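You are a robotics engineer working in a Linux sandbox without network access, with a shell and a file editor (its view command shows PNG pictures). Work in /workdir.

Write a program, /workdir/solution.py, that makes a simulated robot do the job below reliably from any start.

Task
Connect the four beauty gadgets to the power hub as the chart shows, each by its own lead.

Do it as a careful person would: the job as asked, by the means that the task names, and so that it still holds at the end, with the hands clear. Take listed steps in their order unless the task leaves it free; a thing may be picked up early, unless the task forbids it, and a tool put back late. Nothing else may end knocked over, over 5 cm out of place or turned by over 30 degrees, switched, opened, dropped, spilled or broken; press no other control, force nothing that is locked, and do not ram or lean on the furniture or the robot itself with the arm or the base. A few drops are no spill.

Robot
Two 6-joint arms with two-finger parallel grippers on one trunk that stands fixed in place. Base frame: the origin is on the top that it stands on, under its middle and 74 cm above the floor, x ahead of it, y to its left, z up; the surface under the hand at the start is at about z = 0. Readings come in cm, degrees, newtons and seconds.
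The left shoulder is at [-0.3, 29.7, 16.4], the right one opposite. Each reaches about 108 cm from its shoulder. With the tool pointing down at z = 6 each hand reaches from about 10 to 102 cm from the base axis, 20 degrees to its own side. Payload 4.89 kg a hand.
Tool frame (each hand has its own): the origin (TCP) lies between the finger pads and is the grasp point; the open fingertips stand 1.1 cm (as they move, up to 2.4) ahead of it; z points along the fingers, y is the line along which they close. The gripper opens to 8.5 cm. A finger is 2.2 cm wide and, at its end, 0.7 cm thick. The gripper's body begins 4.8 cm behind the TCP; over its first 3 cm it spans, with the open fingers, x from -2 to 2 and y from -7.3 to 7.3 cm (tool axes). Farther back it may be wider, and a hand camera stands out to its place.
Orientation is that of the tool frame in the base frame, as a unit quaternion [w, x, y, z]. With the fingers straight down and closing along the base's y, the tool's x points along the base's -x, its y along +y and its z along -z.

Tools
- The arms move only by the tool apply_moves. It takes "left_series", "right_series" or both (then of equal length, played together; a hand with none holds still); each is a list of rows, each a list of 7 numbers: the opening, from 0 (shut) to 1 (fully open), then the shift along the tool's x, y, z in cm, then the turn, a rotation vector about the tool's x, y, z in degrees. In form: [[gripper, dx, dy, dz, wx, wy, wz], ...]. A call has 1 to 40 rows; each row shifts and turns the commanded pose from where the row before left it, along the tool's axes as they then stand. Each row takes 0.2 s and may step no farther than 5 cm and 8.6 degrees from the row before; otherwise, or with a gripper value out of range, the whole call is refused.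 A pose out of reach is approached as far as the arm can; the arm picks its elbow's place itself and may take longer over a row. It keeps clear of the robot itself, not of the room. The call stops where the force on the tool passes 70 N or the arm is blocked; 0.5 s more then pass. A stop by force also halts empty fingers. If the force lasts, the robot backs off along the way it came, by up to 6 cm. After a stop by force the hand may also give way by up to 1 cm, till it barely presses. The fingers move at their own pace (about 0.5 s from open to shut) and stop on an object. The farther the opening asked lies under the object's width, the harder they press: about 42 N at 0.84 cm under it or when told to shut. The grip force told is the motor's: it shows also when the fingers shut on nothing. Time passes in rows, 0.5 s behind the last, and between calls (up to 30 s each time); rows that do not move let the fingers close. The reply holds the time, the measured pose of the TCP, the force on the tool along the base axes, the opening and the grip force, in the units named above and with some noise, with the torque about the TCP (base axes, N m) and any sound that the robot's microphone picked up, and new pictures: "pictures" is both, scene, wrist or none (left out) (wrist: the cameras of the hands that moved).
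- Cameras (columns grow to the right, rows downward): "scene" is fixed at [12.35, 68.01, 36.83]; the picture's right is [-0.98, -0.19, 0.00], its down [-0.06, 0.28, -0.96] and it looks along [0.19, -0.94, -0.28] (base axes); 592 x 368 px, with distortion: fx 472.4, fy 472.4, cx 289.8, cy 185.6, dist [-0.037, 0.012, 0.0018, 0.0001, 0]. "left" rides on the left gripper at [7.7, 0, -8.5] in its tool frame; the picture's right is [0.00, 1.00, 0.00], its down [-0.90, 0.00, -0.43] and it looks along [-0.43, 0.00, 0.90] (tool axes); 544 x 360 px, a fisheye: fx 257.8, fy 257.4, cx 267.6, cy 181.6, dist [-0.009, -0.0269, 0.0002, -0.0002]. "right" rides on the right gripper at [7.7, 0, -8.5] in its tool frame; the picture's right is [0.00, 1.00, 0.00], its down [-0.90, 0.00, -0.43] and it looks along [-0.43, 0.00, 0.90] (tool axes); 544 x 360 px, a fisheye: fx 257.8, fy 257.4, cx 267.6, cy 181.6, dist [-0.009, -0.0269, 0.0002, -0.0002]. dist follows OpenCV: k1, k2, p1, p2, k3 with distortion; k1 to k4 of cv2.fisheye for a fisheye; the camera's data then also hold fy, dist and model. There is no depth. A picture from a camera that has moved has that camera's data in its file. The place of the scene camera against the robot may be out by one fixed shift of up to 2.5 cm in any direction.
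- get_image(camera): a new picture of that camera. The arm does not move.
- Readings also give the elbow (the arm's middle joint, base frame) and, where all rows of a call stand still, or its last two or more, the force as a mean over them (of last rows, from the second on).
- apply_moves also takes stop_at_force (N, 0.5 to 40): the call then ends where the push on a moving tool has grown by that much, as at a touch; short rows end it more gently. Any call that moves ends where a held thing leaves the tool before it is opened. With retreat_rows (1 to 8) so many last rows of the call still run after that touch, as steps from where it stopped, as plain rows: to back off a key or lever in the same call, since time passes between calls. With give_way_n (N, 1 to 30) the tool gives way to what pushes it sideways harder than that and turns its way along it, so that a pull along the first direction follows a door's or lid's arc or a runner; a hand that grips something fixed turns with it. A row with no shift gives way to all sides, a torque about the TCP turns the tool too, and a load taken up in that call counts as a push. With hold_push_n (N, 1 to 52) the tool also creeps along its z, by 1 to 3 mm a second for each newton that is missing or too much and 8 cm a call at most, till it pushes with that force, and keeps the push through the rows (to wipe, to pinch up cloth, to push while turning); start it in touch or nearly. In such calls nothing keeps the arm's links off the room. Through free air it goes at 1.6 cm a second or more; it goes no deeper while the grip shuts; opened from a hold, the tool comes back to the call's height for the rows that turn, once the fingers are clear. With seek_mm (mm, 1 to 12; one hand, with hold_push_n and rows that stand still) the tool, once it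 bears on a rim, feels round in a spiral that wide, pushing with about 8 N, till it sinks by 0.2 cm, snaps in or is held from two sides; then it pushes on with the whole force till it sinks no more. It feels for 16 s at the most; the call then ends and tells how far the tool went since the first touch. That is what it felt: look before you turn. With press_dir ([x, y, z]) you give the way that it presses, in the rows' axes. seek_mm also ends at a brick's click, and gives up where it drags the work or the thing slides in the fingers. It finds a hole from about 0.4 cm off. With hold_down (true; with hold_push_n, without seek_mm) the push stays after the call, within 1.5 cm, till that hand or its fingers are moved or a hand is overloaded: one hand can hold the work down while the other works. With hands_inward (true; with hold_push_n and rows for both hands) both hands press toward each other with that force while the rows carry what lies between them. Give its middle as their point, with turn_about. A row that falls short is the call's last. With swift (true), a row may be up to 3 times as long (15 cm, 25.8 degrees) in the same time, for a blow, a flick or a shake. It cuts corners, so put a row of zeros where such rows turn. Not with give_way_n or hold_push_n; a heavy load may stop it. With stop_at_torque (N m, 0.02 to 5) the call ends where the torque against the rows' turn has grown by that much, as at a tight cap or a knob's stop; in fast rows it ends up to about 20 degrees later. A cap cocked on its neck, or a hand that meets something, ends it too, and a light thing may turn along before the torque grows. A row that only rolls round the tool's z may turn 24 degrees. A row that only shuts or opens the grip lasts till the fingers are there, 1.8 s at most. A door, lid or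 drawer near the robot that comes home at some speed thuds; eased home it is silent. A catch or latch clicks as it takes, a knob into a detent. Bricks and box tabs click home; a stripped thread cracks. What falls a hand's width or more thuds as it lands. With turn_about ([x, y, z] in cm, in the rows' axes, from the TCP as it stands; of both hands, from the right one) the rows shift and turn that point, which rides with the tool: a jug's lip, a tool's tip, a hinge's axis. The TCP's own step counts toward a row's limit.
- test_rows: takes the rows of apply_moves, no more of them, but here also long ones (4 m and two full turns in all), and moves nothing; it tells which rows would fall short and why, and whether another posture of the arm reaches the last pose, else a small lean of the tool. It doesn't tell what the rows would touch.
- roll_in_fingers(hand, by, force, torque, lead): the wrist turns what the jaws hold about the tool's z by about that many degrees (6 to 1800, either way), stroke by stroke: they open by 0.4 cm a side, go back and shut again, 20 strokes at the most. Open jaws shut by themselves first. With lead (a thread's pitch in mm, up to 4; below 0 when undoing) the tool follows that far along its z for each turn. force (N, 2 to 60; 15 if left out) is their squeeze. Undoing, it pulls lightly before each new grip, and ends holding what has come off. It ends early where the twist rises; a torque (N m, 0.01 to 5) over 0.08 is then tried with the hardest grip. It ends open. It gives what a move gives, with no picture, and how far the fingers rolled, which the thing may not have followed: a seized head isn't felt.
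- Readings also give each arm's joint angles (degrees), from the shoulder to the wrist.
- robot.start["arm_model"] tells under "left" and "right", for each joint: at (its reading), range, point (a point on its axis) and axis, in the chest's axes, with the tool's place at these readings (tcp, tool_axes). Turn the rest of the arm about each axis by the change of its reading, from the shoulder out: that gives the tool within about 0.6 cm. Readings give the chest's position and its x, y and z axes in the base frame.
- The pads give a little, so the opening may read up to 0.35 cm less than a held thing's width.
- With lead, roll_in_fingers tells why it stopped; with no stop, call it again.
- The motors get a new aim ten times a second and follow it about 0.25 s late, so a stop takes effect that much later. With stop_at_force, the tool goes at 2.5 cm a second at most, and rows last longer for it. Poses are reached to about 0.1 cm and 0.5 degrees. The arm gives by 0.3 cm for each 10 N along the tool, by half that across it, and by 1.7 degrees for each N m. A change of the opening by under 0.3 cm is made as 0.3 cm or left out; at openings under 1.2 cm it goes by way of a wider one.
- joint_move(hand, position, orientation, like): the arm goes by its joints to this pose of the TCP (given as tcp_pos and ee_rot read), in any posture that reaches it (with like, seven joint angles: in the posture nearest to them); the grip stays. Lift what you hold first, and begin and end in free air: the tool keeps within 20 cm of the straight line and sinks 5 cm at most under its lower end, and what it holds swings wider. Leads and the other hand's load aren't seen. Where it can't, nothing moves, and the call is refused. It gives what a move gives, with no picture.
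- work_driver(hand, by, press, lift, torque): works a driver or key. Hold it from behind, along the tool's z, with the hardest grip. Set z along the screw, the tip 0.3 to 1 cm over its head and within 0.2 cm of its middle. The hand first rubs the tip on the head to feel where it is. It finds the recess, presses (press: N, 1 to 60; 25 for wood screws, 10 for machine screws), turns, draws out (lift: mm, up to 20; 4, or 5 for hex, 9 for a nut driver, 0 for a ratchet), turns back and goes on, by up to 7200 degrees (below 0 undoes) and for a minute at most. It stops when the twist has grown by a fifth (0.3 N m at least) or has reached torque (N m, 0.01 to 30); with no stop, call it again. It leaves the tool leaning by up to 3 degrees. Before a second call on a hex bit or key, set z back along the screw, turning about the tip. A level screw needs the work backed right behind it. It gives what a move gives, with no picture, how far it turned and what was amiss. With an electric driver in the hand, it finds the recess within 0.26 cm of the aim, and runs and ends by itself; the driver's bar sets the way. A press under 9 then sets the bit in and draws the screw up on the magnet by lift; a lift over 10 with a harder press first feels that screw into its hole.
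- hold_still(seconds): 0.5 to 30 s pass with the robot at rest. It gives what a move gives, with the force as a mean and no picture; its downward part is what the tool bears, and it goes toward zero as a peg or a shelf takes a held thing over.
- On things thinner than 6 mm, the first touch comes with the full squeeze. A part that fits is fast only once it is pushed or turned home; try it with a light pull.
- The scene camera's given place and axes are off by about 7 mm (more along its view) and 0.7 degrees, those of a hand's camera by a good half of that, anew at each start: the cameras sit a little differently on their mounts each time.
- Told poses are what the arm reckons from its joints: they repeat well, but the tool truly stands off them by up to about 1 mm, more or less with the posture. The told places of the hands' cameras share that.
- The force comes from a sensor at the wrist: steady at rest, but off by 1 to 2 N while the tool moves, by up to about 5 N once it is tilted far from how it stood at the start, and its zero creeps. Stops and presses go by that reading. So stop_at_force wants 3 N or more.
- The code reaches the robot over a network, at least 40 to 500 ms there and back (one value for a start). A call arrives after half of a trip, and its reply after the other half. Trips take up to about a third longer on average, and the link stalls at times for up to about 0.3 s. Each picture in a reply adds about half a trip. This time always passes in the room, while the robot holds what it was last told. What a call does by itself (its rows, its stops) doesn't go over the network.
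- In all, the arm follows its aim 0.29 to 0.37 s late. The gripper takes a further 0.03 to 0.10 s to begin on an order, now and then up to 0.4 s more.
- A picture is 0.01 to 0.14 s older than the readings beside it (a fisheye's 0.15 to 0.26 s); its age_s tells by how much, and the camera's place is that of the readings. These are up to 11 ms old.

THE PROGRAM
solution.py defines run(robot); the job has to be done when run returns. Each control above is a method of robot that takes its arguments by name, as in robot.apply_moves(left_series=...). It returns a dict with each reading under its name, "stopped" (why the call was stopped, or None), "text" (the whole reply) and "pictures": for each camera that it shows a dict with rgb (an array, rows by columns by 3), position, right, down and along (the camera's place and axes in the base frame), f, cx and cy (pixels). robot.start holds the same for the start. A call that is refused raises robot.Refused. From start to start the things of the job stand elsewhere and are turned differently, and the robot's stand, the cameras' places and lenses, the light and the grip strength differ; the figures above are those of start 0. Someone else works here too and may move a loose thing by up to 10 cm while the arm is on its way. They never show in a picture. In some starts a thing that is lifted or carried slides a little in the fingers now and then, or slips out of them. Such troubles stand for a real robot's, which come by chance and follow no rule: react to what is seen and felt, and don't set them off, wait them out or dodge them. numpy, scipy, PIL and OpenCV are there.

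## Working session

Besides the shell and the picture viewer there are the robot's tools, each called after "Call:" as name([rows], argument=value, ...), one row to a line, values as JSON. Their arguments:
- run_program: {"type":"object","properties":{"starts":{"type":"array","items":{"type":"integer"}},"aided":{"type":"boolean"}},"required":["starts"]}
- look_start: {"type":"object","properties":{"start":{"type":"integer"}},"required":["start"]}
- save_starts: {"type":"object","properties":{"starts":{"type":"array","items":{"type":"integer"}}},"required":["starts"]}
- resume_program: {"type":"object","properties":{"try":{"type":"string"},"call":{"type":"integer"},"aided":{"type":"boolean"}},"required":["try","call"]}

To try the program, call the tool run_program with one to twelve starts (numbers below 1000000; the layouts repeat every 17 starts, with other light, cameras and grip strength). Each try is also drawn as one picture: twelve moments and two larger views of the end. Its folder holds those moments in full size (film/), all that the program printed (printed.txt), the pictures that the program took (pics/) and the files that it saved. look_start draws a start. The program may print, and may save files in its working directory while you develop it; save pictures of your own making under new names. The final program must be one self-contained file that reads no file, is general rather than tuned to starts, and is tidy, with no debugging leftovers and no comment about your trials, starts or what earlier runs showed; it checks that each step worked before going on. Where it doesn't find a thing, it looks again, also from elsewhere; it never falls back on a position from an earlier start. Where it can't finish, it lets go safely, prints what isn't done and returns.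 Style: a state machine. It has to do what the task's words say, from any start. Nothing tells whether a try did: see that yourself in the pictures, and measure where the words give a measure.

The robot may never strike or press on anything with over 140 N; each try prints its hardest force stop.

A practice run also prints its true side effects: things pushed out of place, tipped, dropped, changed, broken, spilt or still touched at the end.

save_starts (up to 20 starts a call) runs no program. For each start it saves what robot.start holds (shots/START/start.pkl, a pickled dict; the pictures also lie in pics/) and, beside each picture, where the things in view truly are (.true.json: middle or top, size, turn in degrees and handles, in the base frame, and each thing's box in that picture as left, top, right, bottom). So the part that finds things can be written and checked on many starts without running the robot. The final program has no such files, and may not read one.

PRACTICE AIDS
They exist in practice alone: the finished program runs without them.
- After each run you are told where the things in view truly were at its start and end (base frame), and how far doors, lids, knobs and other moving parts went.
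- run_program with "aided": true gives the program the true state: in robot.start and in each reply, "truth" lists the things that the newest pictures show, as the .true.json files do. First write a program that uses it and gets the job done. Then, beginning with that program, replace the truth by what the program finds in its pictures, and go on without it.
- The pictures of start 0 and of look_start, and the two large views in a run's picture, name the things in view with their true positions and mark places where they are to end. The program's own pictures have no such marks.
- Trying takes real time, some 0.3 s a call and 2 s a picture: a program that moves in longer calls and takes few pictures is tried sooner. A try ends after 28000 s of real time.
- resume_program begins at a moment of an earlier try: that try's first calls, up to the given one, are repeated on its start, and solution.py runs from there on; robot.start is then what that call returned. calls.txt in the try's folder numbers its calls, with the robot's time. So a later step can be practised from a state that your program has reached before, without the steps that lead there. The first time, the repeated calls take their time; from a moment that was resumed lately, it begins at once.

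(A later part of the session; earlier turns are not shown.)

```bash
cd /workdir; sed -n 80,560p solution.py
```

```text
# ---------------------------------------------------------------- geometry and pictures

DOWN = np.diag([-1.0, 1.0, -1.0])
UP = np.array([0.0, 0.0, 1.0])


def attitude(yaw, pitch=0.0, roll=0.0):
    """Axes of a thing whose x points `yaw` degrees to the left and `pitch` degrees upward."""
    return Rotation.from_euler("ZYX", [yaw, -pitch, roll], degrees=True).as_matrix()


def heading(yaw):
    return attitude(yaw)[:, 0]


def yaw_of(direction):
    return float(np.degrees(np.arctan2(direction[1], direction[0])))


def wrap(angle):
    return (angle + 180.0) % 360.0 - 180.0


def turned(rotvec):
    return Rotation.from_rotvec(rotvec).as_matrix()


def rotvec_of(axes):
    return Rotation.from_matrix(axes).as_rotvec()


def axes_of(quaternion):
    return Rotation.from_quat(np.roll(quaternion, -1)).as_matrix()


def blur(image, sigma):
    return cv2.GaussianBlur(image, (0, 0), sigma)


def sample(image, pixels):
    """The image's values at sub-pixel places, given as a rows x columns x 2 array."""
    pixels = pixels.astype(np.float32)
    return cv2.remap(image, pixels[..., 0], pixels[..., 1], cv2.INTER_LINEAR)


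def picture_axes(picture):
    left, _, right = np.linalg.svd(np.column_stack([picture[k] for k in ("right", "down", "along")]))
    return left @ right


class Camera:
    """The hand's camera: its place in the tool frame, as told and as calibrated, and its colour cast."""

    def __init__(self, reading, side):
        axes, picture = axes_of(reading[side + "_ee_rot"]), reading["pictures"][side]
        self.told_place = axes.T @ (np.asarray(picture["position"]) - reading[side + "_tcp_pos"])
        self.told_axes = axes.T @ picture_axes(picture)
        self.error = np.zeros(6)
        self.table_colour = np.ones(3, np.float32)

    def pose(self):
        return self.told_place + self.error[:3], self.told_axes @ turned(np.radians(self.error[3:]))


class View:
    """A picture of the hand's fisheye camera, with the tool's pose at that moment."""

    def __init__(self, picture, camera, opening):
        self.rgb = np.asarray(picture["rgb"], np.float32)
        self.focal = np.array([picture["f"], picture["fy"]])
        self.middle = np.array([picture["cx"], picture["cy"]])
        self.dist = np.asarray(picture["dist"], float)
        self.camera, self.opening = camera, opening
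        self.axes = picture_axes(picture) @ camera.told_axes.T
        self.tcp = np.asarray(picture["position"]) - self.axes @ camera.told_place

    def eye(self):
        return self.tcp + self.axes @ self.camera.pose()[0]

    def bent(self, angle):
        k, square = self.dist, angle * angle
        return angle * (1 + square * (k[0] + square * (k[1] + square * (k[2] + square * k[3]))))

    def project_tool(self, points):
        place, axes = self.camera.pose()
        seen = (np.asarray(points) - place) @ axes
        radius = np.hypot(seen[..., 0], seen[..., 1]) + 1e-9
        angle = np.minimum(np.arctan2(radius, seen[..., 2]), 1.4)
        return seen[..., :2] * (self.bent(angle) / radius)[..., None] * self.focal + self.middle

    def project(self, points):
        return self.project_tool((np.asarray(points) - self.tcp) @ self.axes)

    def ray(self, pixels):
        flat = (np.asarray(pixels, float) - self.middle) / self.focal
        radius = np.linalg.norm(flat, axis=-1, keepdims=True) + 1e-9
        angle = radius
        for _ in range(8):
            angle = angle + radius - self.bent(angle)
        seen = np.concatenate([flat / radius * np.sin(angle), np.cos(angle)], -1)
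        return seen @ (self.axes @ self.camera.pose()[1]).T

    def tints(self, points):
        """The colours at these points, as multiples of the table's colour."""
        return sample(self.rgb, self.project(points)) / self.camera.table_colour

    def sees(self, points):
        """Which points lie in the picture and are not behind the gripper."""
        place = self.camera.pose()[0]
        rays = (np.asarray(points) - self.tcp) @ self.axes - place
        level = place + rays * ((OPEN_TIP - place[2]) / np.maximum(rays[..., 2:], 1e-3))
        between = (np.abs(level[..., 1]) < self.opening / 2 - 0.4) & (level[..., 0] > -7)
        offset = self.project(points) - self.middle
        inside = (np.hypot(offset[..., 0], offset[..., 1]) < 240) & (np.abs(offset[..., 1]) < 172)
        return inside & (between | (level[..., 0] > FINGER_HALF_WIDTH + 0.4))

    def at_height(self, pixels, height):
        ray, eye = self.ray(pixels), self.eye()
        return eye + ray * ((height - eye[2]) / ray[..., 2:])


# ---------------------------------------------------------------- calibration on the fingertips

def fingertip_edges(opening):
    """Points on the edges of the open pads (tool frame), and beside each a point on its brighter side."""
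    inner, far, near, tip, root = opening / 2 - 0.133, -0.84, 1.045, 0.8, -2.617
    rubber, outer = inner + 0.303, inner + 0.818
    edges = [((far, inner, tip - 0.3), (far, inner, tip - 2.0), (0, -1, 0), 8),
             ((far + 0.3, inner, tip), (near - 0.3, inner, tip), (0, -1, 0), 8),
             ((near, inner + 0.05, tip), (near, inner + 0.2, tip), (0, 0, 1), 6),
             ((near, rubber, tip - 0.3), (near, rubber, root + 0.3), (0, 1, 0), 10),
             ((near, outer, tip - 1.1), (near, outer, root + 0.3), (0, -1, 0), 10),
             ((near, rubber + 0.1, root), (near, outer - 0.1, root), (0, 0, 1), 5)]
    points, ahead, bright = [], [], []
    for mirror in (np.array([1, 1, 1]), np.array([1, -1, 1])):
        for start, end, side, count in edges:
            line = np.linspace(start, end, count)
            points.append(line * mirror)
            ahead.append((line + 0.02 * np.subtract(end, start)) * mirror)
            bright.append((line + 0.05 * np.array(side)) * mirror)
    return np.vstack(points), np.vstack(ahead), np.vstack(bright)


def calibrate(views):
    """Corrects the camera's mount so that the open fingertips show where they are."""
    view, camera = views[0], views[0].camera
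    grey = np.median([v.rgb.mean(2) for v in views], axis=0).astype(np.float32)
    points, ahead, bright = fingertip_edges(view.opening)
    camera.error = np.zeros(6)
    pixels = view.project_tool(points)
    normal = (view.project_tool(ahead) - pixels) @ np.array([[0.0, 1.0], [-1.0, 0.0]])
    normal /= np.linalg.norm(normal, axis=1, keepdims=True)
    normal *= np.sign(np.sum(normal * (view.project_tool(bright) - pixels), 1))[:, None]

    def slopes(image, places):
        return sample(image, places + 0.7 * normal) - sample(image, places - 0.7 * normal)

    def placed(error):
        camera.error = np.asarray(error, float)
        return view.project_tool(points)

    soft, steps = blur(np.log(grey + 10), 1.3), np.arange(-1.1, 1.11, 0.1)
    trials = [(x, y, z, 0, 0, 0) for x in steps for y in steps for z in steps]
    scores = np.clip(slopes(soft, np.array([placed(t) for t in trials])), -0.12, 0.12).sum(1)
    error = np.array(trials[int(np.argmax(scores))], float)
    sharp, reach = blur(grey, 0.6), np.linspace(-2.5, 2.5, 21)
    for _ in range(3):
        pixels = placed(error)
        slope = slopes(sharp, pixels + reach[:, None, None] * normal)
        weight = np.maximum(slope - 0.5 * np.maximum(slope.max(0), 0), 1e-6)
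        found = pixels + normal * ((weight * reach[:, None]).sum(0) / weight.sum(0))[:, None]

        def misfit(e):
            return np.concatenate([np.sum((placed(e) - found) * normal, 1), e[:3] / 0.5, e[3:] / 0.3])

        error = least_squares(misfit, error, loss="soft_l1", f_scale=0.4).x
    camera.error = error


# ---------------------------------------------------------------- finding plugs and cords

CELL = 0.1


def grid(xs, ys):
    return np.meshgrid(xs, ys, indexing="ij")


def learn_table_colour(views):
    """Takes the table's colour from views that look straight down on it."""
    across, along = grid(np.arange(-8, 8, 0.4), np.arange(-8, 8, 0.4))
    patch = np.stack([across, along, 0 * along], -1)
    colours = [sample(v.rgb, v.project(patch + v.eye() * [1, 1, 0])).reshape(-1, 3) for v in views]
    views[0].camera.table_colour = np.median(np.vstack(colours), 0).astype(np.float32)


def paint(tints, colour):
    """A measure that rises by about 1 from the bare table, lit or shaded, to a lead of this colour."""
    red, green, blue = np.moveaxis(np.log(tints + 0.03), -1, 0)
    if colour == "red":
        return np.clip((red - green) / 0.8, 0, 1)
    if colour == "blue":
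        return np.clip((blue - red) / 1.0, 0, 1)
    if colour == "yellow":
        return np.clip((green - blue) / 0.7, 0, 1)
    return -np.maximum(np.maximum(red, green), blue - 0.2) / 0.7


def covered(view, points):
    """Which points of a map lie behind something large that is not table, such as an arm."""
    red, _, blue = np.moveaxis(np.log(view.tints(points[2::5, 2::5]) + 0.03), -1, 0)
    other = ((blue - red > 0.22) | (red < -0.68)).astype(np.uint8)
    small, large = (cv2.getStructuringElement(cv2.MORPH_ELLIPSE, (size, size)) for size in (7, 11))
    return cv2.resize(cv2.dilate(cv2.erode(other, small), large), points.shape[1::-1]) > 0


class Plan:
    """Views redrawn as one map of the table, with the places where each lead's colour shows."""

    def __init__(self, views, low, high):
        self.views, self.low = views, np.asarray(low[:2], float)
        xs, ys = grid(*(np.arange(a, b, CELL) for a, b in zip(low[:2], high[:2])))
        self.points = np.stack([xs, ys, np.full_like(xs, 0.5)], -1)
        nearest, self.tints = np.full(xs.shape, np.inf), np.ones(self.points.shape, np.float32)
        for view in views:
            shown = view.sees(self.points) & ~covered(view, self.points)
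            distance = np.where(shown, np.linalg.norm(self.points - view.eye(), axis=-1), np.inf)
            self.tints[distance < nearest] = view.tints(self.points)[distance < nearest]
            nearest = np.minimum(nearest, distance)
        self.seen = np.isfinite(nearest)
        logs = np.log(self.tints + 0.03)
        table = cv2.resize(ndimage.median_filter(logs[2::5, 2::5], (11, 11, 1)), logs.shape[1::-1])
        red, green, blue = np.moveaxis(logs - table, -1, 0)
        dark = np.clip(-green, 0, 1)
        masks = {"red": red - green > 0.16 + 0.17 * dark,
                 "blue": (blue - green > 0.4 - 0.15 * dark) & (red - green < 0.03),
                 "yellow": (green - blue > 0.27 + 0.3 * dark) & (red - green < 0.3)}
        coloured = ndimage.binary_dilation(masks["red"] | masks["blue"] | masks["yellow"])
        masks["black"] = (np.maximum(red, green) < -0.46) & ~coloured
        self.masks = {colour: mask.astype(np.float32) for colour, mask in masks.items()}
        self.leads = np.max(list(self.masks.values()), 0)

    def at(self, image, points):
        """The values of a map-sized image at a list or a grid of points."""
        if points.ndim == 2:
            return self.at(image, points[None])[0]
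        return sample(image, (points[..., 1::-1] - self.low[::-1]) / CELL)

    def view_of(self, points):
        """The view that shows all these points from nearest, or None."""
        views = [view for view in self.views if view.sees(points).all()]
        return min(views, key=lambda view: np.linalg.norm(view.eye() - points.mean(0)), default=None)

    def plug_guesses(self, colour):
        """The places (middle of the body) and headings that look like a plug, the best first."""
        own = self.masks[colour]
        likely = own + 0.6 * (self.leads - own)
        thick = blur(own, 3.5)
        thick[1::2], thick[:, 1::2] = 0, 0
        places = self.points[thick > 0.55][:4000]
        if not len(places):
            return []
        zones = [(likely, 1.0, np.linspace(-1.15, 1.15, 7), (-0.4, 0, 0.4)),
                 (likely, 0.4, (-1.6, -1.9, -2.2, -2.5), (0,)),
                 (own, -0.3, (1.6, 1.9), (-0.45, 0.45)),
                 (own, -0.4, (2.6, 2.9, 3.2), (-0.2, 0, 0.2)),
                 (own, -0.6, (-1, 0, 1), (-1.3, 1.3)),
                 (own, -0.3, (-1.8, -2.3), (-0.65, 0.65))]
        yaws = np.arange(-180, 180, 10)
        scores = np.zeros((len(places), len(yaws)))
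        for image, weight, along, across in zones:
            zone = np.array([(x, y, 0) for x in along for y in across])
            for i, yaw in enumerate(yaws):
                scores[:, i] += weight * self.at(image, places[:, None] + zone @ attitude(yaw).T).mean(1)
        guesses, best = [], scores.max(1)
        while best.max() > 1.0 and len(guesses) < 5:
            i = int(np.argmax(best))
            yaw = float(yaws[np.argmax(scores[i])])
            guesses.append((places[i], yaw, float(best[i])))
            offset = (places - places[i]) @ attitude(yaw)
            best[(np.abs(offset[:, 0]) < 2.6) & (np.abs(offset[:, 1]) < 1.0)] = 0
        return guesses


def ring(x, radius):
    angles = np.linspace(0, 2 * np.pi, 20, endpoint=False)
    return np.column_stack([np.full(20, x), radius * np.cos(angles), radius * np.sin(angles)])


def plug_parts(kind):
    """The corners of the body, less its rounded edges, and of the strain relief."""
    front, back, width, height = 0.0, -kind.body, kind.width - 0.1, kind.height - 0.07
    if kind is BARREL:
        body = np.vstack([ring(front, width / 2), ring(back, width / 2)])
    else:
        body = np.array([(x, y * width, z * height) for x in (front, back) for y in (-0.5, 0.5) for z in (-0.5, 0.5)])
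    return body, np.vstack([ring(-kind.body, RELIEF_RADII[0]), ring(-kind.body - kind.relief, RELIEF_RADII[1])])


class Plug:
    """A plug's pose, and how well its outline fits the pictures."""

    def __init__(self, colour, kind, place, axes):
        self.colour, self.kind, self.place, self.axes = colour, kind, np.asarray(place, float), axes
        self.fit = self.sureness = 0.0
        self.in_hand, self.view = False, None

    def copy(self):
        return Plug(self.colour, self.kind, self.place, self.axes)

    def at(self, along, across=0.0, up=0.0):
        return self.place + self.axes @ [along, across, up]

    def middle(self):
        return self.at(-self.kind.body / 2)

    def yaw(self):
        return yaw_of(self.axes[:, 0])

    def pitch(self):
        return float(np.degrees(np.arcsin(self.axes[2, 0])))

    def outline(self, view):
        """Points on the outline (plug frame), their pixels and the outward normals there."""
        parts = plug_parts(self.kind)
        pixels = [view.project(self.place + part @ self.axes.T).astype(np.float32) for part in parts]
        orders = [cv2.convexHull(p, returnPoints=False)[:, 0] for p in pixels]
        points, normals = [], []
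        for own, other in ((0, 1), (1, 0)):
            loop = np.append(orders[own], orders[own][0])
            sides = np.diff(pixels[own][loop], axis=0)
            lengths = np.linalg.norm(sides, axis=1) + 1e-6
            run = np.append(0, np.cumsum(lengths))
            for way in np.linspace(0, run[-1], 24 if own else 56, endpoint=False):
                i = int(np.searchsorted(run, way, "right")) - 1
                share = (way - run[i]) / lengths[i]
                point = parts[own][loop[i]] * (1 - share) + parts[own][loop[i + 1]] * share
                pixel = pixels[own][loop[i]] + share * sides[i]
                hidden = cv2.pointPolygonTest(pixels[other][orders[other]], tuple(map(float, pixel)), True) > -1.5
                hidden = hidden or self.in_hand and abs(point[1]) > self.kind.width / 2 - 0.2
                if not hidden and point[0] > 0.1 - self.kind.body - self.kind.relief:
                    points.append(point)
                    normals.append(np.array([sides[i][1], -sides[i][0]]) / lengths[i])
        points = np.array(points)
        return points, view.project(self.place + points @ self.axes.T), np.array(normals)

    def edges(self, view, reach):
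        """Where the picture shows the outline, within `reach` cm of where it is expected, and how surely."""
        points, pixels, normals = self.outline(view)
        reach = max(reach * view.focal[0] / np.linalg.norm(self.middle() - view.eye()), 1.5)
        steps = np.arange(-reach - 1, reach + 1, 0.25)[:, None]
        line = pixels + steps[..., None] * normals
        inner, outer = (sample(view.rgb, line + side * normals) / view.camera.table_colour for side in (-1, 1))
        drop = (paint(inner, self.colour) - paint(outer, self.colour)) * (1 - 0.35 * (steps / reach) ** 2)
        contrast = np.linalg.norm(inner - outer, axis=-1) * (np.abs(steps - steps[np.argmax(drop, 0), 0]) < 1.6)
        weight = np.maximum(contrast - 0.75 * contrast.max(0), 1e-9)
        found = pixels + normals * ((weight * steps).sum(0) / weight.sum(0))[:, None]
        return points, found, normals, np.clip(drop.max(0) / 0.2 - 0.5, 0, 1)

    def refine(self, views, slack, reaches=(0.45, 0.3, 0.15), about=-1.3):
        """Fits the outline to the views, moving it within its slack and turning it about a point of its axis."""
        place, axes, pivot = self.place, self.axes, np.array([about, 0, 0])
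        change = np.zeros(6)

        def settle(change):
            self.axes = axes @ turned(np.radians(change[3:]))
            self.place = place + axes @ (pivot + change[:3]) - self.axes @ pivot

        def misfit(change):
            settle(change)
            gaps = [trust * np.sum((view.project(self.place + points @ self.axes.T) - found) * normals, 1)
                    for view, (points, found, normals, trust) in zip(views, edges)]
            return np.concatenate(gaps + [change / slack])

        for reach in reaches:
            edges = [self.edges(view, reach) for view in views]
            change = least_squares(misfit, change, loss="soft_l1", f_scale=0.4, max_nfev=12).x
            gaps = misfit(change)[:-6]
        trust = np.concatenate([edge[3] for edge in edges])
        self.fit = float(np.mean(trust * np.exp(-(gaps / (trust + 1e-3) / 0.9) ** 2)))
        return self


# How far a plug may be from where it is thought to be: along (cm) and about (degrees) its own axes.
LYING = np.array([1.0, 1.0, 0.03, 1.0, 1.0, 20.0])
ON_EDGE = np.array([1.0, 0.03, 1.0, 1.0, 20.0, 1.0])
PROPPED = np.array([1.0, 0.5, 0.5, 8.0, 5.0, 5.0])
IN_HAND = np.array([0.02, 0.01, 0.5, 0.1, 2.0, 0.1])
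IN_PORT = np.array([0.03, 0.05, 0.02, 1.0, 6.0, 6.0])
SEATED = np.array([0.4, 0.4, 0.03, 1.0, 1.0, 5.0])


def lying_plug(view, colour, kind, middle, yaw):
    """The plug of this kind that best fits a guess, lying flat or standing on its edge."""
    front = middle * [1, 1, 0] + heading(yaw) * kind.body / 2
    plug = Plug(colour, kind, front + UP * kind.height / 2, attitude(yaw)).refine([view], LYING)
    if kind is not BARREL and plug.fit < 0.75:
        on_edge = Plug(colour, kind, front + UP * kind.width / 2, attitude(yaw, 0, 90)).refine([view], ON_EDGE)
        if on_edge.fit > plug.fit + 0.1:
            return on_edge
    return plug


def plugs_in(plan, colour, kinds):
    """The plugs of a colour that lie on the mapped part of the table."""
    plugs = []
    for middle, yaw, score in plan.plug_guesses(colour):
        view = plan.view_of(middle + np.outer((2, -2.5), heading(yaw)))
        if view is not None:
            plug = max((lying_plug(view, colour, kind, middle, yaw) for kind in kinds), key=lambda p: p.fit)
            plug.view, plug.sureness = view, plug.fit + score - 1.4
            plugs.append(plug)
    return plugs


# ---------------------------------------------------------------- following cords

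STEP = 0.2


def resampled(line):
    """A line of points, smoothed and evenly spaced."""
    line = ndimage.gaussian_filter1d(line, 2.5, axis=0, mode="nearest")
    run = np.append(0, np.cumsum(np.linalg.norm(np.diff(line, axis=0), axis=1)))
    return np.column_stack([np.interp(np.arange(0, run[-1] + 1e-6, STEP), run, column) for column in line.T])


def follow_cord(plan, colour, plugs):
    """The middle line of a lead from plug to plug, as far as the map shows it; None if it shows none."""
    own = blur(plan.masks[colour], 1.2)[::2, ::2]
    points = plan.points[::2, ::2]
    away = ndimage.distance_transform_edt(own < 0.3) * STEP
    near = (away < 1.0) | (away < 3.0) & (blur(plan.leads, 2.0)[::2, ::2] > 0.15)
    weight = own.copy()
    for plug in plugs:
        apart = np.linalg.norm((points - plug.at(-2.5))[..., :2], axis=-1)
        near, weight = near | (apart < 2.5), weight + 20 * (apart < 0.5)
    labels, count = ndimage.label(near)
    if not count:
        return None
    cells = labels == 1 + np.argmax(ndimage.sum(weight, labels, np.arange(1, count + 1)))
    number = np.cumsum(cells).reshape(cells.shape) - 1
    cost = 1 / (0.04 + own + 0.15 * plan.leads[::2, ::2])
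    graph = sparse.csr_matrix((cells.sum(),) * 2)
    for i, j in ((0, 1), (1, 0), (1, 1), (1, -1)):
        rows, columns = np.nonzero(cells & ndimage.shift(cells, (-i, -j), order=0))
        lengths = np.hypot(i, j) * (cost[rows, columns] + cost[rows + i, columns + j])
        graph += sparse.csr_matrix((lengths, (number[rows, columns], number[rows + i, columns + j])), graph.shape)
    places, sure = points[cells], own[cells] > 0.5

    def spread(start):
        return csgraph.dijkstra(graph, directed=False, indices=start, return_predecessors=True)

    apart = [np.linalg.norm((places - plug.at(-0.5))[:, :2], axis=1) for plug in plugs[:2]]
    ends = [int(np.argmin(gaps)) for gaps in apart if gaps.min() < 0.5]
    while len(ends) < 2:
        ends.append(int(np.argmax(spread(ends[0] if ends else int(np.argmax(sure)))[0] * sure)))
    far, before = spread(ends)
    halves = []
    for end, earlier in zip(ends, before):
        halves.append([int(np.argmax(far.min(0) * sure))])
        while halves[-1][-1] != end:
            halves[-1].append(earlier[halves[-1][-1]])
    return resampled(places[halves[0][::-1] + halves[1]])


def gap_to(area, points):
    """How far some points keep from the convex area around others; below 0 where they enter it."""
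    hull = cv2.convexHull(np.array(area, np.float32)[:, :2].copy())
    return -max(cv2.pointPolygonTest(hull, (float(x), float(y)), True) for x, y, _ in points)


def clutter(plan, colour, place, yaw, width):
    """How much cord lies where the open fingers would stand around a thing of this width (0 to 1)."""
    xs, ys = grid(np.arange(-1.3, 1.31, CELL), np.linspace(-1, 1, 41) * (width / 2 + SIDE_GAP + 0.85))
    points = place + np.stack([xs, ys, 0 * xs], -1) @ attitude(yaw).T
    own = plan.at(plan.masks[colour], points)
    foreign = plan.at(plan.leads, points) - own
    return float(np.mean(foreign * (np.abs(ys) > width / 2 - 0.2) + own * (np.abs(ys) > width / 2 + 0.4)))
```

```bash
cd /workdir; sed -n 1,360p src/50_job.py
```

```text
# ---------------------------------------------------------------- the job

class Job:
    """The state machine. Each state is a method that returns the next state, or None at the end."""

    def __init__(self, robot):
        self.robot, self.hand, self.right = robot, Hand(robot, "left"), Hand(robot, "right")
        self.devices = {model: Device(model) for model in MODELS}
        self.hub = self.devices[HUB]
        self.leads = [Lead(colour, self.hub, number, self.devices[gadget])
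                      for number, (colour, gadget) in enumerate(CHART)]
        self.leads.sort(key=lambda lead: ORDER.index(lead.colour))
        self.ends = [end for lead in self.leads for end in lead.ends]
        self.plan, self.missed, self.port_lost = None, [], False
        self.lead = self.moved = self.laid = self.hanging = None
        self.end = self.plug = self.held = self.way = self.taken_at = self.entered = None
        self.row = self.stray = None
        self.pokes = self.presses = self.fetches = 0

    def run(self):
        state = self.make_room
        try:
            while state is not None:
                state = state()
        except self.robot.Refused as refusal:
            print("The robot refused a move:", refusal)
        self.finish()

    # ---- where things are

    def front(self):
        return self.row.place[0]

    def bay(self, model):
        return Device(model, self.row.at(across=model.bay))

    def is_in_bay(self, device):
        if not device.is_found():
            return False
        depth, across, _ = np.abs(device.place - self.bay(device.model).place)
        return depth < 2.5 and across < 0.7 and abs(device.yaw) < 5

    def strays(self):
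        """The gadgets without a plug that are not in their bays."""
        return [end.device for end in self.ends
                if end.device is not self.hub and not end.taken and not self.is_in_bay(end.device)]

    def others_lying(self, lead):
        return [other for other in self.leads if other is not lead and other.is_loose() and other.line is not None]

    def blockers(self, lead):
        """The loose leads that this one would cover."""
        return [other for other in self.others_lying(lead)
                if other.moves < MOST_MOVES and gap_to(lead.loop(), other.line[::5]) < 2.0]

    def is_clear(self, pose, opening):
        """Whether the hand keeps off the devices, the plugs in them and the other arm."""
        points = pose.carrying(hand_hull(opening))
        plugs = [end.plug().at(along) for end in self.ends if end.taken for along in (-1, -2, -3)]
        other_arm = self.robot.start["arm_model"]["right"]["point"][0]
        return not (any(device.is_found() and device.holds(points, 0.25).any() for device in self.devices.values())
                    or any(np.linalg.norm(points - place, axis=1).min() < 1.3 for place in plugs)
                    or np.linalg.norm((points - other_arm)[:, :2], axis=1).min() < ARM_RADIUS)

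    def has_room(self, pose):
        """Whether the hand and the wrist keep off the wall, and wholly on one side of the chart."""
        depth, across, height = (pose.carrying(hand_hull(4.5)) - self.row.at(height=0.0)).T
        behind = (depth - CHART_DEPTH - CHART_SLOPE * height)[across < CHART_EDGE + 1]
        return depth.max() < WALL - 1 and (np.all(behind > 2) or np.all(behind < -1))

    def look_from(self, pose):
        """Lifts the empty hand clear of the cords, opens it and takes a picture from a pose."""
        now = self.hand.pose()
        if now.place[2] < 9:
            self.hand.move(now.raised_to(10.0))
        return self.hand.look(pose, opening=FULL_OPENING)

    def look_down(self, place, height):
        """A view from above a place, or from as near to that as the arm gets."""
        easy, nearest = self.front() - 17, min(place[0], self.front() - 11)
        for x in np.append(np.arange(nearest, easy, 4.0), max(nearest, easy)):
            pose = self.hand.camera_at([x, np.clip(place[1], -42, 32), height], -17.0)
            if x >= easy or self.is_clear(pose, FULL_OPENING) and self.hand.reaches(pose):
                return self.look_from(pose)

    def look_at_face(self, place):
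        """A view from the front, with a place on a device's face between the fingers."""
        return self.look_from(Pose(np.array([max(place[0] - 13, 27.0), max(place[1], -39.0), 15.0]), 0.0, 22.0))

    def look_along(self, x, offsets):
        """Views from high above, in a row along the devices."""
        ys = self.row.place[1] + np.array(offsets)
        return [self.look_down((x, y), 33.0) for y in ys[::1 if self.hand.place[1] > ys.mean() else -1]]

    def table_plan(self, views):
        return Plan(views, (-4.0, -54.0), (self.front() - 0.3, 44.0))

    def shows_home(self, end, view):
        """Whether the view shows the plug where it went home."""
        plug = end.plug().refine([view], SEATED)
        trace("   seated", str(end), plug.fit, plug.place - end.port(), plug.yaw()) if plug.fit < 0.5 or np.linalg.norm(plug.place - end.port()) > 0.35 else 0  #DBG
        return plug.fit > 0.3 and np.linalg.norm(plug.place - end.port()) < 0.6

    # ---- states: getting ready

    def make_room(self):
        """Takes the right arm up and out of the way: the left one reaches everything."""
        self.hand.move(Pose(np.array([32.0, 10.0, 32.0]), 0.0, 0.0))
        self.right.move(Pose(np.array([42.0, self.right.place[1], 45.0]), 0.0, 0.0))
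        self.right.swing(self.right.pose_at(PARKED), PARKED)
        return self.calibrate

    def calibrate(self):
        views = [self.look_from(self.hand.camera_at([24.0, y, 31.0], -15.0)) for y in (10.0, -10.0, -28.0)]
        calibrate(views)
        learn_table_colour(views)
        trace("calibrate", self.hand.camera.error, self.hand.reply["right_elbow"])  #DBG
        return self.find_devices

    def find_devices(self):
        """Looks at the faces for free ports, also for those whose plugs were missed."""
        shift = np.array(SEARCH[self.fetches % len(SEARCH)]) * 25 * (self.stray is None)
        views = [self.look_from(Pose(np.append(shift + (28.0, y), 15.0), 0.0, 22.0)) for y in (-34.0, -14.0, 8.0)]
        found = {end.device: None for end in self.ends if not end.taken or end in self.missed}
        found = {device: find_device(views, device.model) for device in found}
        if self.row is None and found[self.hub]:
            places = [seen.place - [0, seen.model.bay, 0] for seen in found.values() if seen]
            self.row = Device(HUB, np.median(places, 0))
        for device, seen in found.items():
            if self.row and not seen:
                seen = find_device([self.look_at_face(self.bay(device.model).place)], device.model)
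            trace(device.model.name, seen and (seen.place.round(2).tolist(), round(seen.yaw, 1), round(seen.score, 2)))  #DBG
            if seen:
                device.place, device.yaw = seen.place, seen.yaw
            elif device is not self.hub and all(end.device is not device for end in self.missed):
                device.place = None
        for end in self.missed:
            likeness = port_near(self.look_at_face(end.port()), end.port(), end.device.yaw, end.kind)[1]
            end.taken, end.home = likeness < 0.8, False
            trace("MISSED", str(end), "taken", end.taken)  #DBG
        self.port_lost = False
        if self.row and not self.strays():
            return self.survey
        self.fetches += 1
        if self.fetches > MOST_FETCHES:
            return self.row and self.survey
        if self.row is None:
            return self.find_devices
        if not all(device.is_found() for device in self.strays()):
            return self.search_behind
        self.stray = next((device for device in self.strays() if device.model.handle), None)
        return self.bring_home if self.stray else self.survey

    # ---- states: bringing a gadget back to its bay

    def search_behind(self):
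        """Looks along the strip behind the rail, from its left end, for the nearest of the missing gadgets."""
        hand, row, self.stray = self.hand, self.row, None
        over_row = Pose(row.at(-2.5, 32.5, 36.0), -45.0, 15.0)
        if hand.place[0] < row.at(RAIL)[0]:
            hand.move(over_row)
        views = [self.look_from(hand.camera_at(row.at(23.0, 41.5, 35.0), 20.0, -95.0))]
        corners = row.at(RAIL, -32.0)[:2], row.at(WALL - 0.5, 36.0)[:2]
        found = [find_by_outline(views, device.model, *corners) for device in self.strays() if device.model.handle]
        if any(found) and self.fetches <= MOST_FETCHES:
            nearest = max(filter(None, found), key=lambda device: device.place[1])
            across = max(nearest.place[1] - row.place[1] + 21, CHART_EDGE + 14)
            views.append(hand.look(hand.camera_at(row.at(23.5, across, 28.0), 20.0, -95.0)))
            self.stray = find_by_outline(views, nearest.model, *corners)
        if self.stray is None:
            hand.move(hand.pose().raised_to(36.0), over_row)
            return self.find_devices
        self.fetches += 1
        depth, across, _ = self.stray.handle() - row.place
        if self.top_holds() or across > PAST_CHART + 2:
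            return self.bring_home
        in_reach = across > HAND_OVER[1] + 1.2 or across > HAND_OVER[1] - 2 and depth > LANE[0] - 1.2
        return self.draw_out if in_reach else self.hand_over

    def top_holds(self):
        """The hand's poses on the stray gadget from above, where it is and in its bay; None if there is no room."""
        pairs = zip(self.stray.top_holds(), self.bay(self.stray.model).top_holds())
        return next((pair for pair in pairs if all(map(self.has_room, pair))), None)

    def move_stray(self, hand, opening, way_to, way_on, nudges=()):
        """Takes the stray gadget by its handle at the end of one way, sets it down at the end of another,
        and draws the open fingers back from it. Where it meets something, it is carried back to be set down."""
        width, hold = self.stray.model.handle.width, way_to[-1]
        hand.move(way_to[0], opening=opening, step=3.0)
        if hand.move(*way_to[1:], step=1.0, rest=1, stop_at_force=8):
            spy(self, "before grip")  #DBG
            if abs(hand.grip(0.0) - width) < 0.4:
                trace("holding", self.stray.model.name, hold.place, hand.width(), hand.force())  #DBG
                hand.move(hold.shifted(0.4 * UP), step=0.2, rest=1, loaded=True)
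                spy(self, "lifted")  #DBG
                way = hand.path(way_on, 1.5, 8.0)
                if not hand.move(*way, loaded=True, stop_at_force=14) and hand.width() > width - 0.6:
                    back = way[int(np.argmin([np.linalg.norm(pose.place - hand.place) for pose in way]))::-1]
                    trace("  CARRY STOPPED", hand.measured()[0], hand.width(), hand.force())  #DBG
                    hand.move(*itertools.takewhile(lambda pose: pose.place[2] > hold.place[2] + 3.5, back),
                              rest=1, loaded=True, stop_at_force=20)
                    nudges = ()
                spy(self, "there")  #DBG
                if hand.width() > width - 0.6:
                    self.set_down(hand, hold.place[2], nudges)
                trace("  down", hand.measured()[0], hand.width(), hand.force())  #DBG
            else: trace("BAD HOLD", hand.width())  #DBG
            hand.grip(width + 1.6)
            spy(self, "let go")  #DBG
        hand.move(hand.pose().shifted(-7 * hand.axes[:, 2]), step=1.5, stop_at_force=12)

    def set_down(self, hand, height, nudges):
        """Lowers the held gadget. Where it comes to rest too high, on a divider, the nudged poses are tried."""

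        def lower_from(pose):
            hand.move(hand.pose().raised_to(pose.place[2]), pose, step=0.8, loaded=True, stop_at_force=20)
            hand.move(hand.pose().raised_to(height), step=0.3, rest=1, loaded=True, stop_at_force=14)
            trace("  lowered", pose.place[1], pose.yaw, hand.measured()[0][2] - height, hand.force())  #DBG
            return hand.measured()[0][2] - height

        gaps = []
        for pose in [hand.pose(), *nudges]:
            gaps.append((lower_from(pose), pose))
            if gaps[-1][0] < 1.2:
                break
        else:
            lower_from(min(gaps, key=lambda gap: gap[0])[1])
        hand.move(hand.pose().raised_to(height), step=0.3, rest=1, stop_at_force=12)

    def hand_over(self):
        """The right hand reaches through under the chart and moves the gadget to where the left one gets at it."""
        right, handle = self.right, self.stray.handle()

        def at(place, raised=0.0):
            turn = np.clip(place[1] - self.row.place[1] + 1.5, -8, 8)
            return on_table(place + [0.8, 0, 0], turn - 180, -84.0, handle[2] + raised)

        outside = at(handle * [0, 1, 0] + [self.front() + 4, 0, 0], 0.8)
        right.swing(outside.shifted(12 * UP), REACHING)
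        self.move_stray(right, 5.5, [outside, at(handle - [4, 0, 0], 0.2), at(handle)],
                        [at(self.row.at(*HAND_OVER), 0.4)])
        outside = right.pose().shifted([outside.place[0] - right.place[0], 0, 0.5])
        right.move(outside, outside.shifted([-3, -3, 12]), step=2.0)
        right.swing(right.pose_at(PARKED), PARKED)
        return self.search_behind

    def draw_out(self):
        """The left hand reaches along the strip, within its lane, and carries the gadget out from behind the chart."""
        hand, row = self.hand, self.row
        (depth, across, _), height = self.stray.handle() - row.place, self.stray.model.handle.height
        past = 0.8 if self.stray.model is WARMER else 1.8

        def at(depth, across, raised=0.0):
            return on_table(row.at(depth, across) + past * heading(-98.0), -98.0, 52.0, height + raised)

        near, far, end = np.clip(depth, LANE[0] * (across < CHART_EDGE), LANE[1]), LANE[1], PAST_CHART
        way_to = [at(far, max(end, across + 9), 8.0), at(far - 0.3, across + 9, 1.0),
                  at(near + 0.4, across + 3, 0.2), at(near, across)]
        self.move_stray(hand, 2 * abs(near - depth) + 4.5, way_to,
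                        [at(far, across, 1.0), at(far, across + 0.5, 3.2), at(far, end, 3.2)])
        if hand.place[1] < way_to[0].place[1]:
            hand.move(way_to[0], step=2.0, stop_at_force=12)
        hand.move(hand.pose().raised_to(28.0))
        return self.search_behind

    def bring_home(self):
        """Takes the gadget from above, carries it past the chart to the front of the row and sets it into its bay."""
        hand, stray, holds = self.hand, self.stray, self.top_holds()

        def past_chart(pose):
            depth, across, _ = pose.place - self.row.place
            return pose.shifted([0, max(0.0, PAST_CHART - across) * (depth > RAIL), 0])

        if holds:
            hold, home = holds
            above = hold.shifted(-(stray.model.top.height - hold.place[2] + 6) * hold.axes()[:, 2])
            out = past_chart(hold.shifted(4 * UP))
            before, hover = home.shifted([-11.5, 0, 4]), home.shifted([-0.15, 0, 3])
            across = before.shifted([0, out.place[1] - before.place[1], 0])
            behind = stray.place[0] > self.row.at(BASE_DEPTH / 2)[0]
            over = UP * behind * ((BASE_HEIGHT if stray.model is MIRROR else MIRROR.top.height) - 2)
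            way_on = [hold.shifted(1.5 * UP), out, out.shifted(over), across.shifted(over), across, before, hover]
            middle = self.bay(stray.model).at(BASE_DEPTH / 2)
            nudges = [hover.turned_about(middle, turn).shifted([0, aside, 0]) for aside, turn in NUDGES]
            hand.move(hand.pose().raised_to(max(hand.place[2], 28.0)), past_chart(above).raised_to(28.0))
            self.move_stray(hand, 4.5 if behind else 6.5, [past_chart(above), above, hold], way_on, nudges)
        out = past_chart(hand.pose())
        high = out.raised_to(max(out.place[2], 28.0))
        hand.move(out, high, Pose(np.array([self.front() - 8, *high.place[1:]]), 0.0, 10.0), step=3.0)
        return self.find_devices

    # ---- states: choosing what to do next

    def survey(self):
        """Checks the plugs that are in and finds the leads that are not; looks on where it misses one."""
        self.plan = self.table_plan(self.look_along(self.front() - 16, (28, 10, -8, -26)))
        for end in self.ends:
            if end.home or end.taken and end in self.missed:
                view = self.plan.view_of(np.array([end.plug().at(0, side) for side in (-1, 1)]))
                seen = view and self.shows_home(end, view) or self.shows_home(end, self.look_down(end.port(), 22.0))
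                if end.home and not seen:
                    self.missed.append(end)
                    self.port_lost = True
                end.home = seen
        if self.port_lost:
            return self.find_devices
        self.missed = []
        for x in (self.front() - 30, self.front() - 11, None):
            leads = [lead for lead in self.leads if lead.open_ends()]
            for lead in leads:
                lead.find(self.plan)
            trace("seen", *[f"{l.colour[:3]}[{'-' if l.line is None else round(len(l.line)*STEP)}]" + "".join(f"{p.kind.name[-1]}({p.middle()[0]:.0f},{p.middle()[1]:.0f},{p.yaw():.0f})" for p in l.plugs) for l in leads])  #DBG
            if x is None or all(lead.is_found() for lead in leads):
                return self.choose
            self.plan = self.table_plan(self.plan.views + self.look_along(x, (37, 19, 1, -17, -35)))

    def awkwardness(self, lead, plug):
        """How far it is from easy to begin a loose lead with this plug; 0 if it is easy."""
        cost = max(0.0, abs(plug.yaw()) - 40) / 10 + 2 * way_in(self.plan, plug)[1]
        if len(lead.plugs) < 2:
            return cost + 1.0
        order = 1 if plug is lead.plugs[0] else -1
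        mate, (port, mate_port) = lead.plugs[::order][1], lead.ports()[::order]
        return (cost + max(0.0, np.linalg.norm(port - plug.place) - 14) / 2
                + max(0.0, np.linalg.norm(mate_port - mate.place) - 19) / 2
                + max(0.0, 4 - order * (port[1] - mate.place[1])))

    def lies_ready(self, lead):
        """Whether a loose lead can be plugged in from where it lies, without disturbing another."""
        if not lead.plugs:
            return False
        awkward = min(self.awkwardness(lead, plug) for plug in lead.plugs)
        if lead is self.laid:
            return awkward < 2.5 * lead.moves + 4
        swept = list(lead.line) + lead.loop()
        return awkward < 1 and all(gap_to(swept, other.line[::5]) > 1.5 for other in self.others_lying(lead))

    def choose(self):
        """Keeps to one lead till it is in: clears its place, lays it before its ports, and plugs it in."""
        leads = [lead for lead in self.leads if lead.open_ends() and lead.line is not None and len(lead.ports()) == 2
                 and lead.tries < MOST_TRIES and (lead.plugs or lead.moves < MOST_MOVES)]
        if not leads:
            return None
        lead = min(leads, key=lambda lead: (lead.is_loose(), lead is not self.lead, bool(self.blockers(lead))))
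        self.lead = lead
        if lead.is_loose() and self.blockers(lead):
            self.moved = self.blockers(lead)[-1]
            return self.take_cord
        if lead.moves < MOST_MOVES and not (self.lies_ready(lead) if lead.is_loose() else lead.plugs):
            self.moved = lead
            return self.take_cord
        self.plug = min(lead.plugs, key=lambda plug: self.awkwardness(lead, plug))
        return self.inspect

    # ---- states: moving a lead by its cord

    def take_cord(self):
        """Takes the cord where nothing else lies and lifts it till the free plugs hang from the fingers.
```

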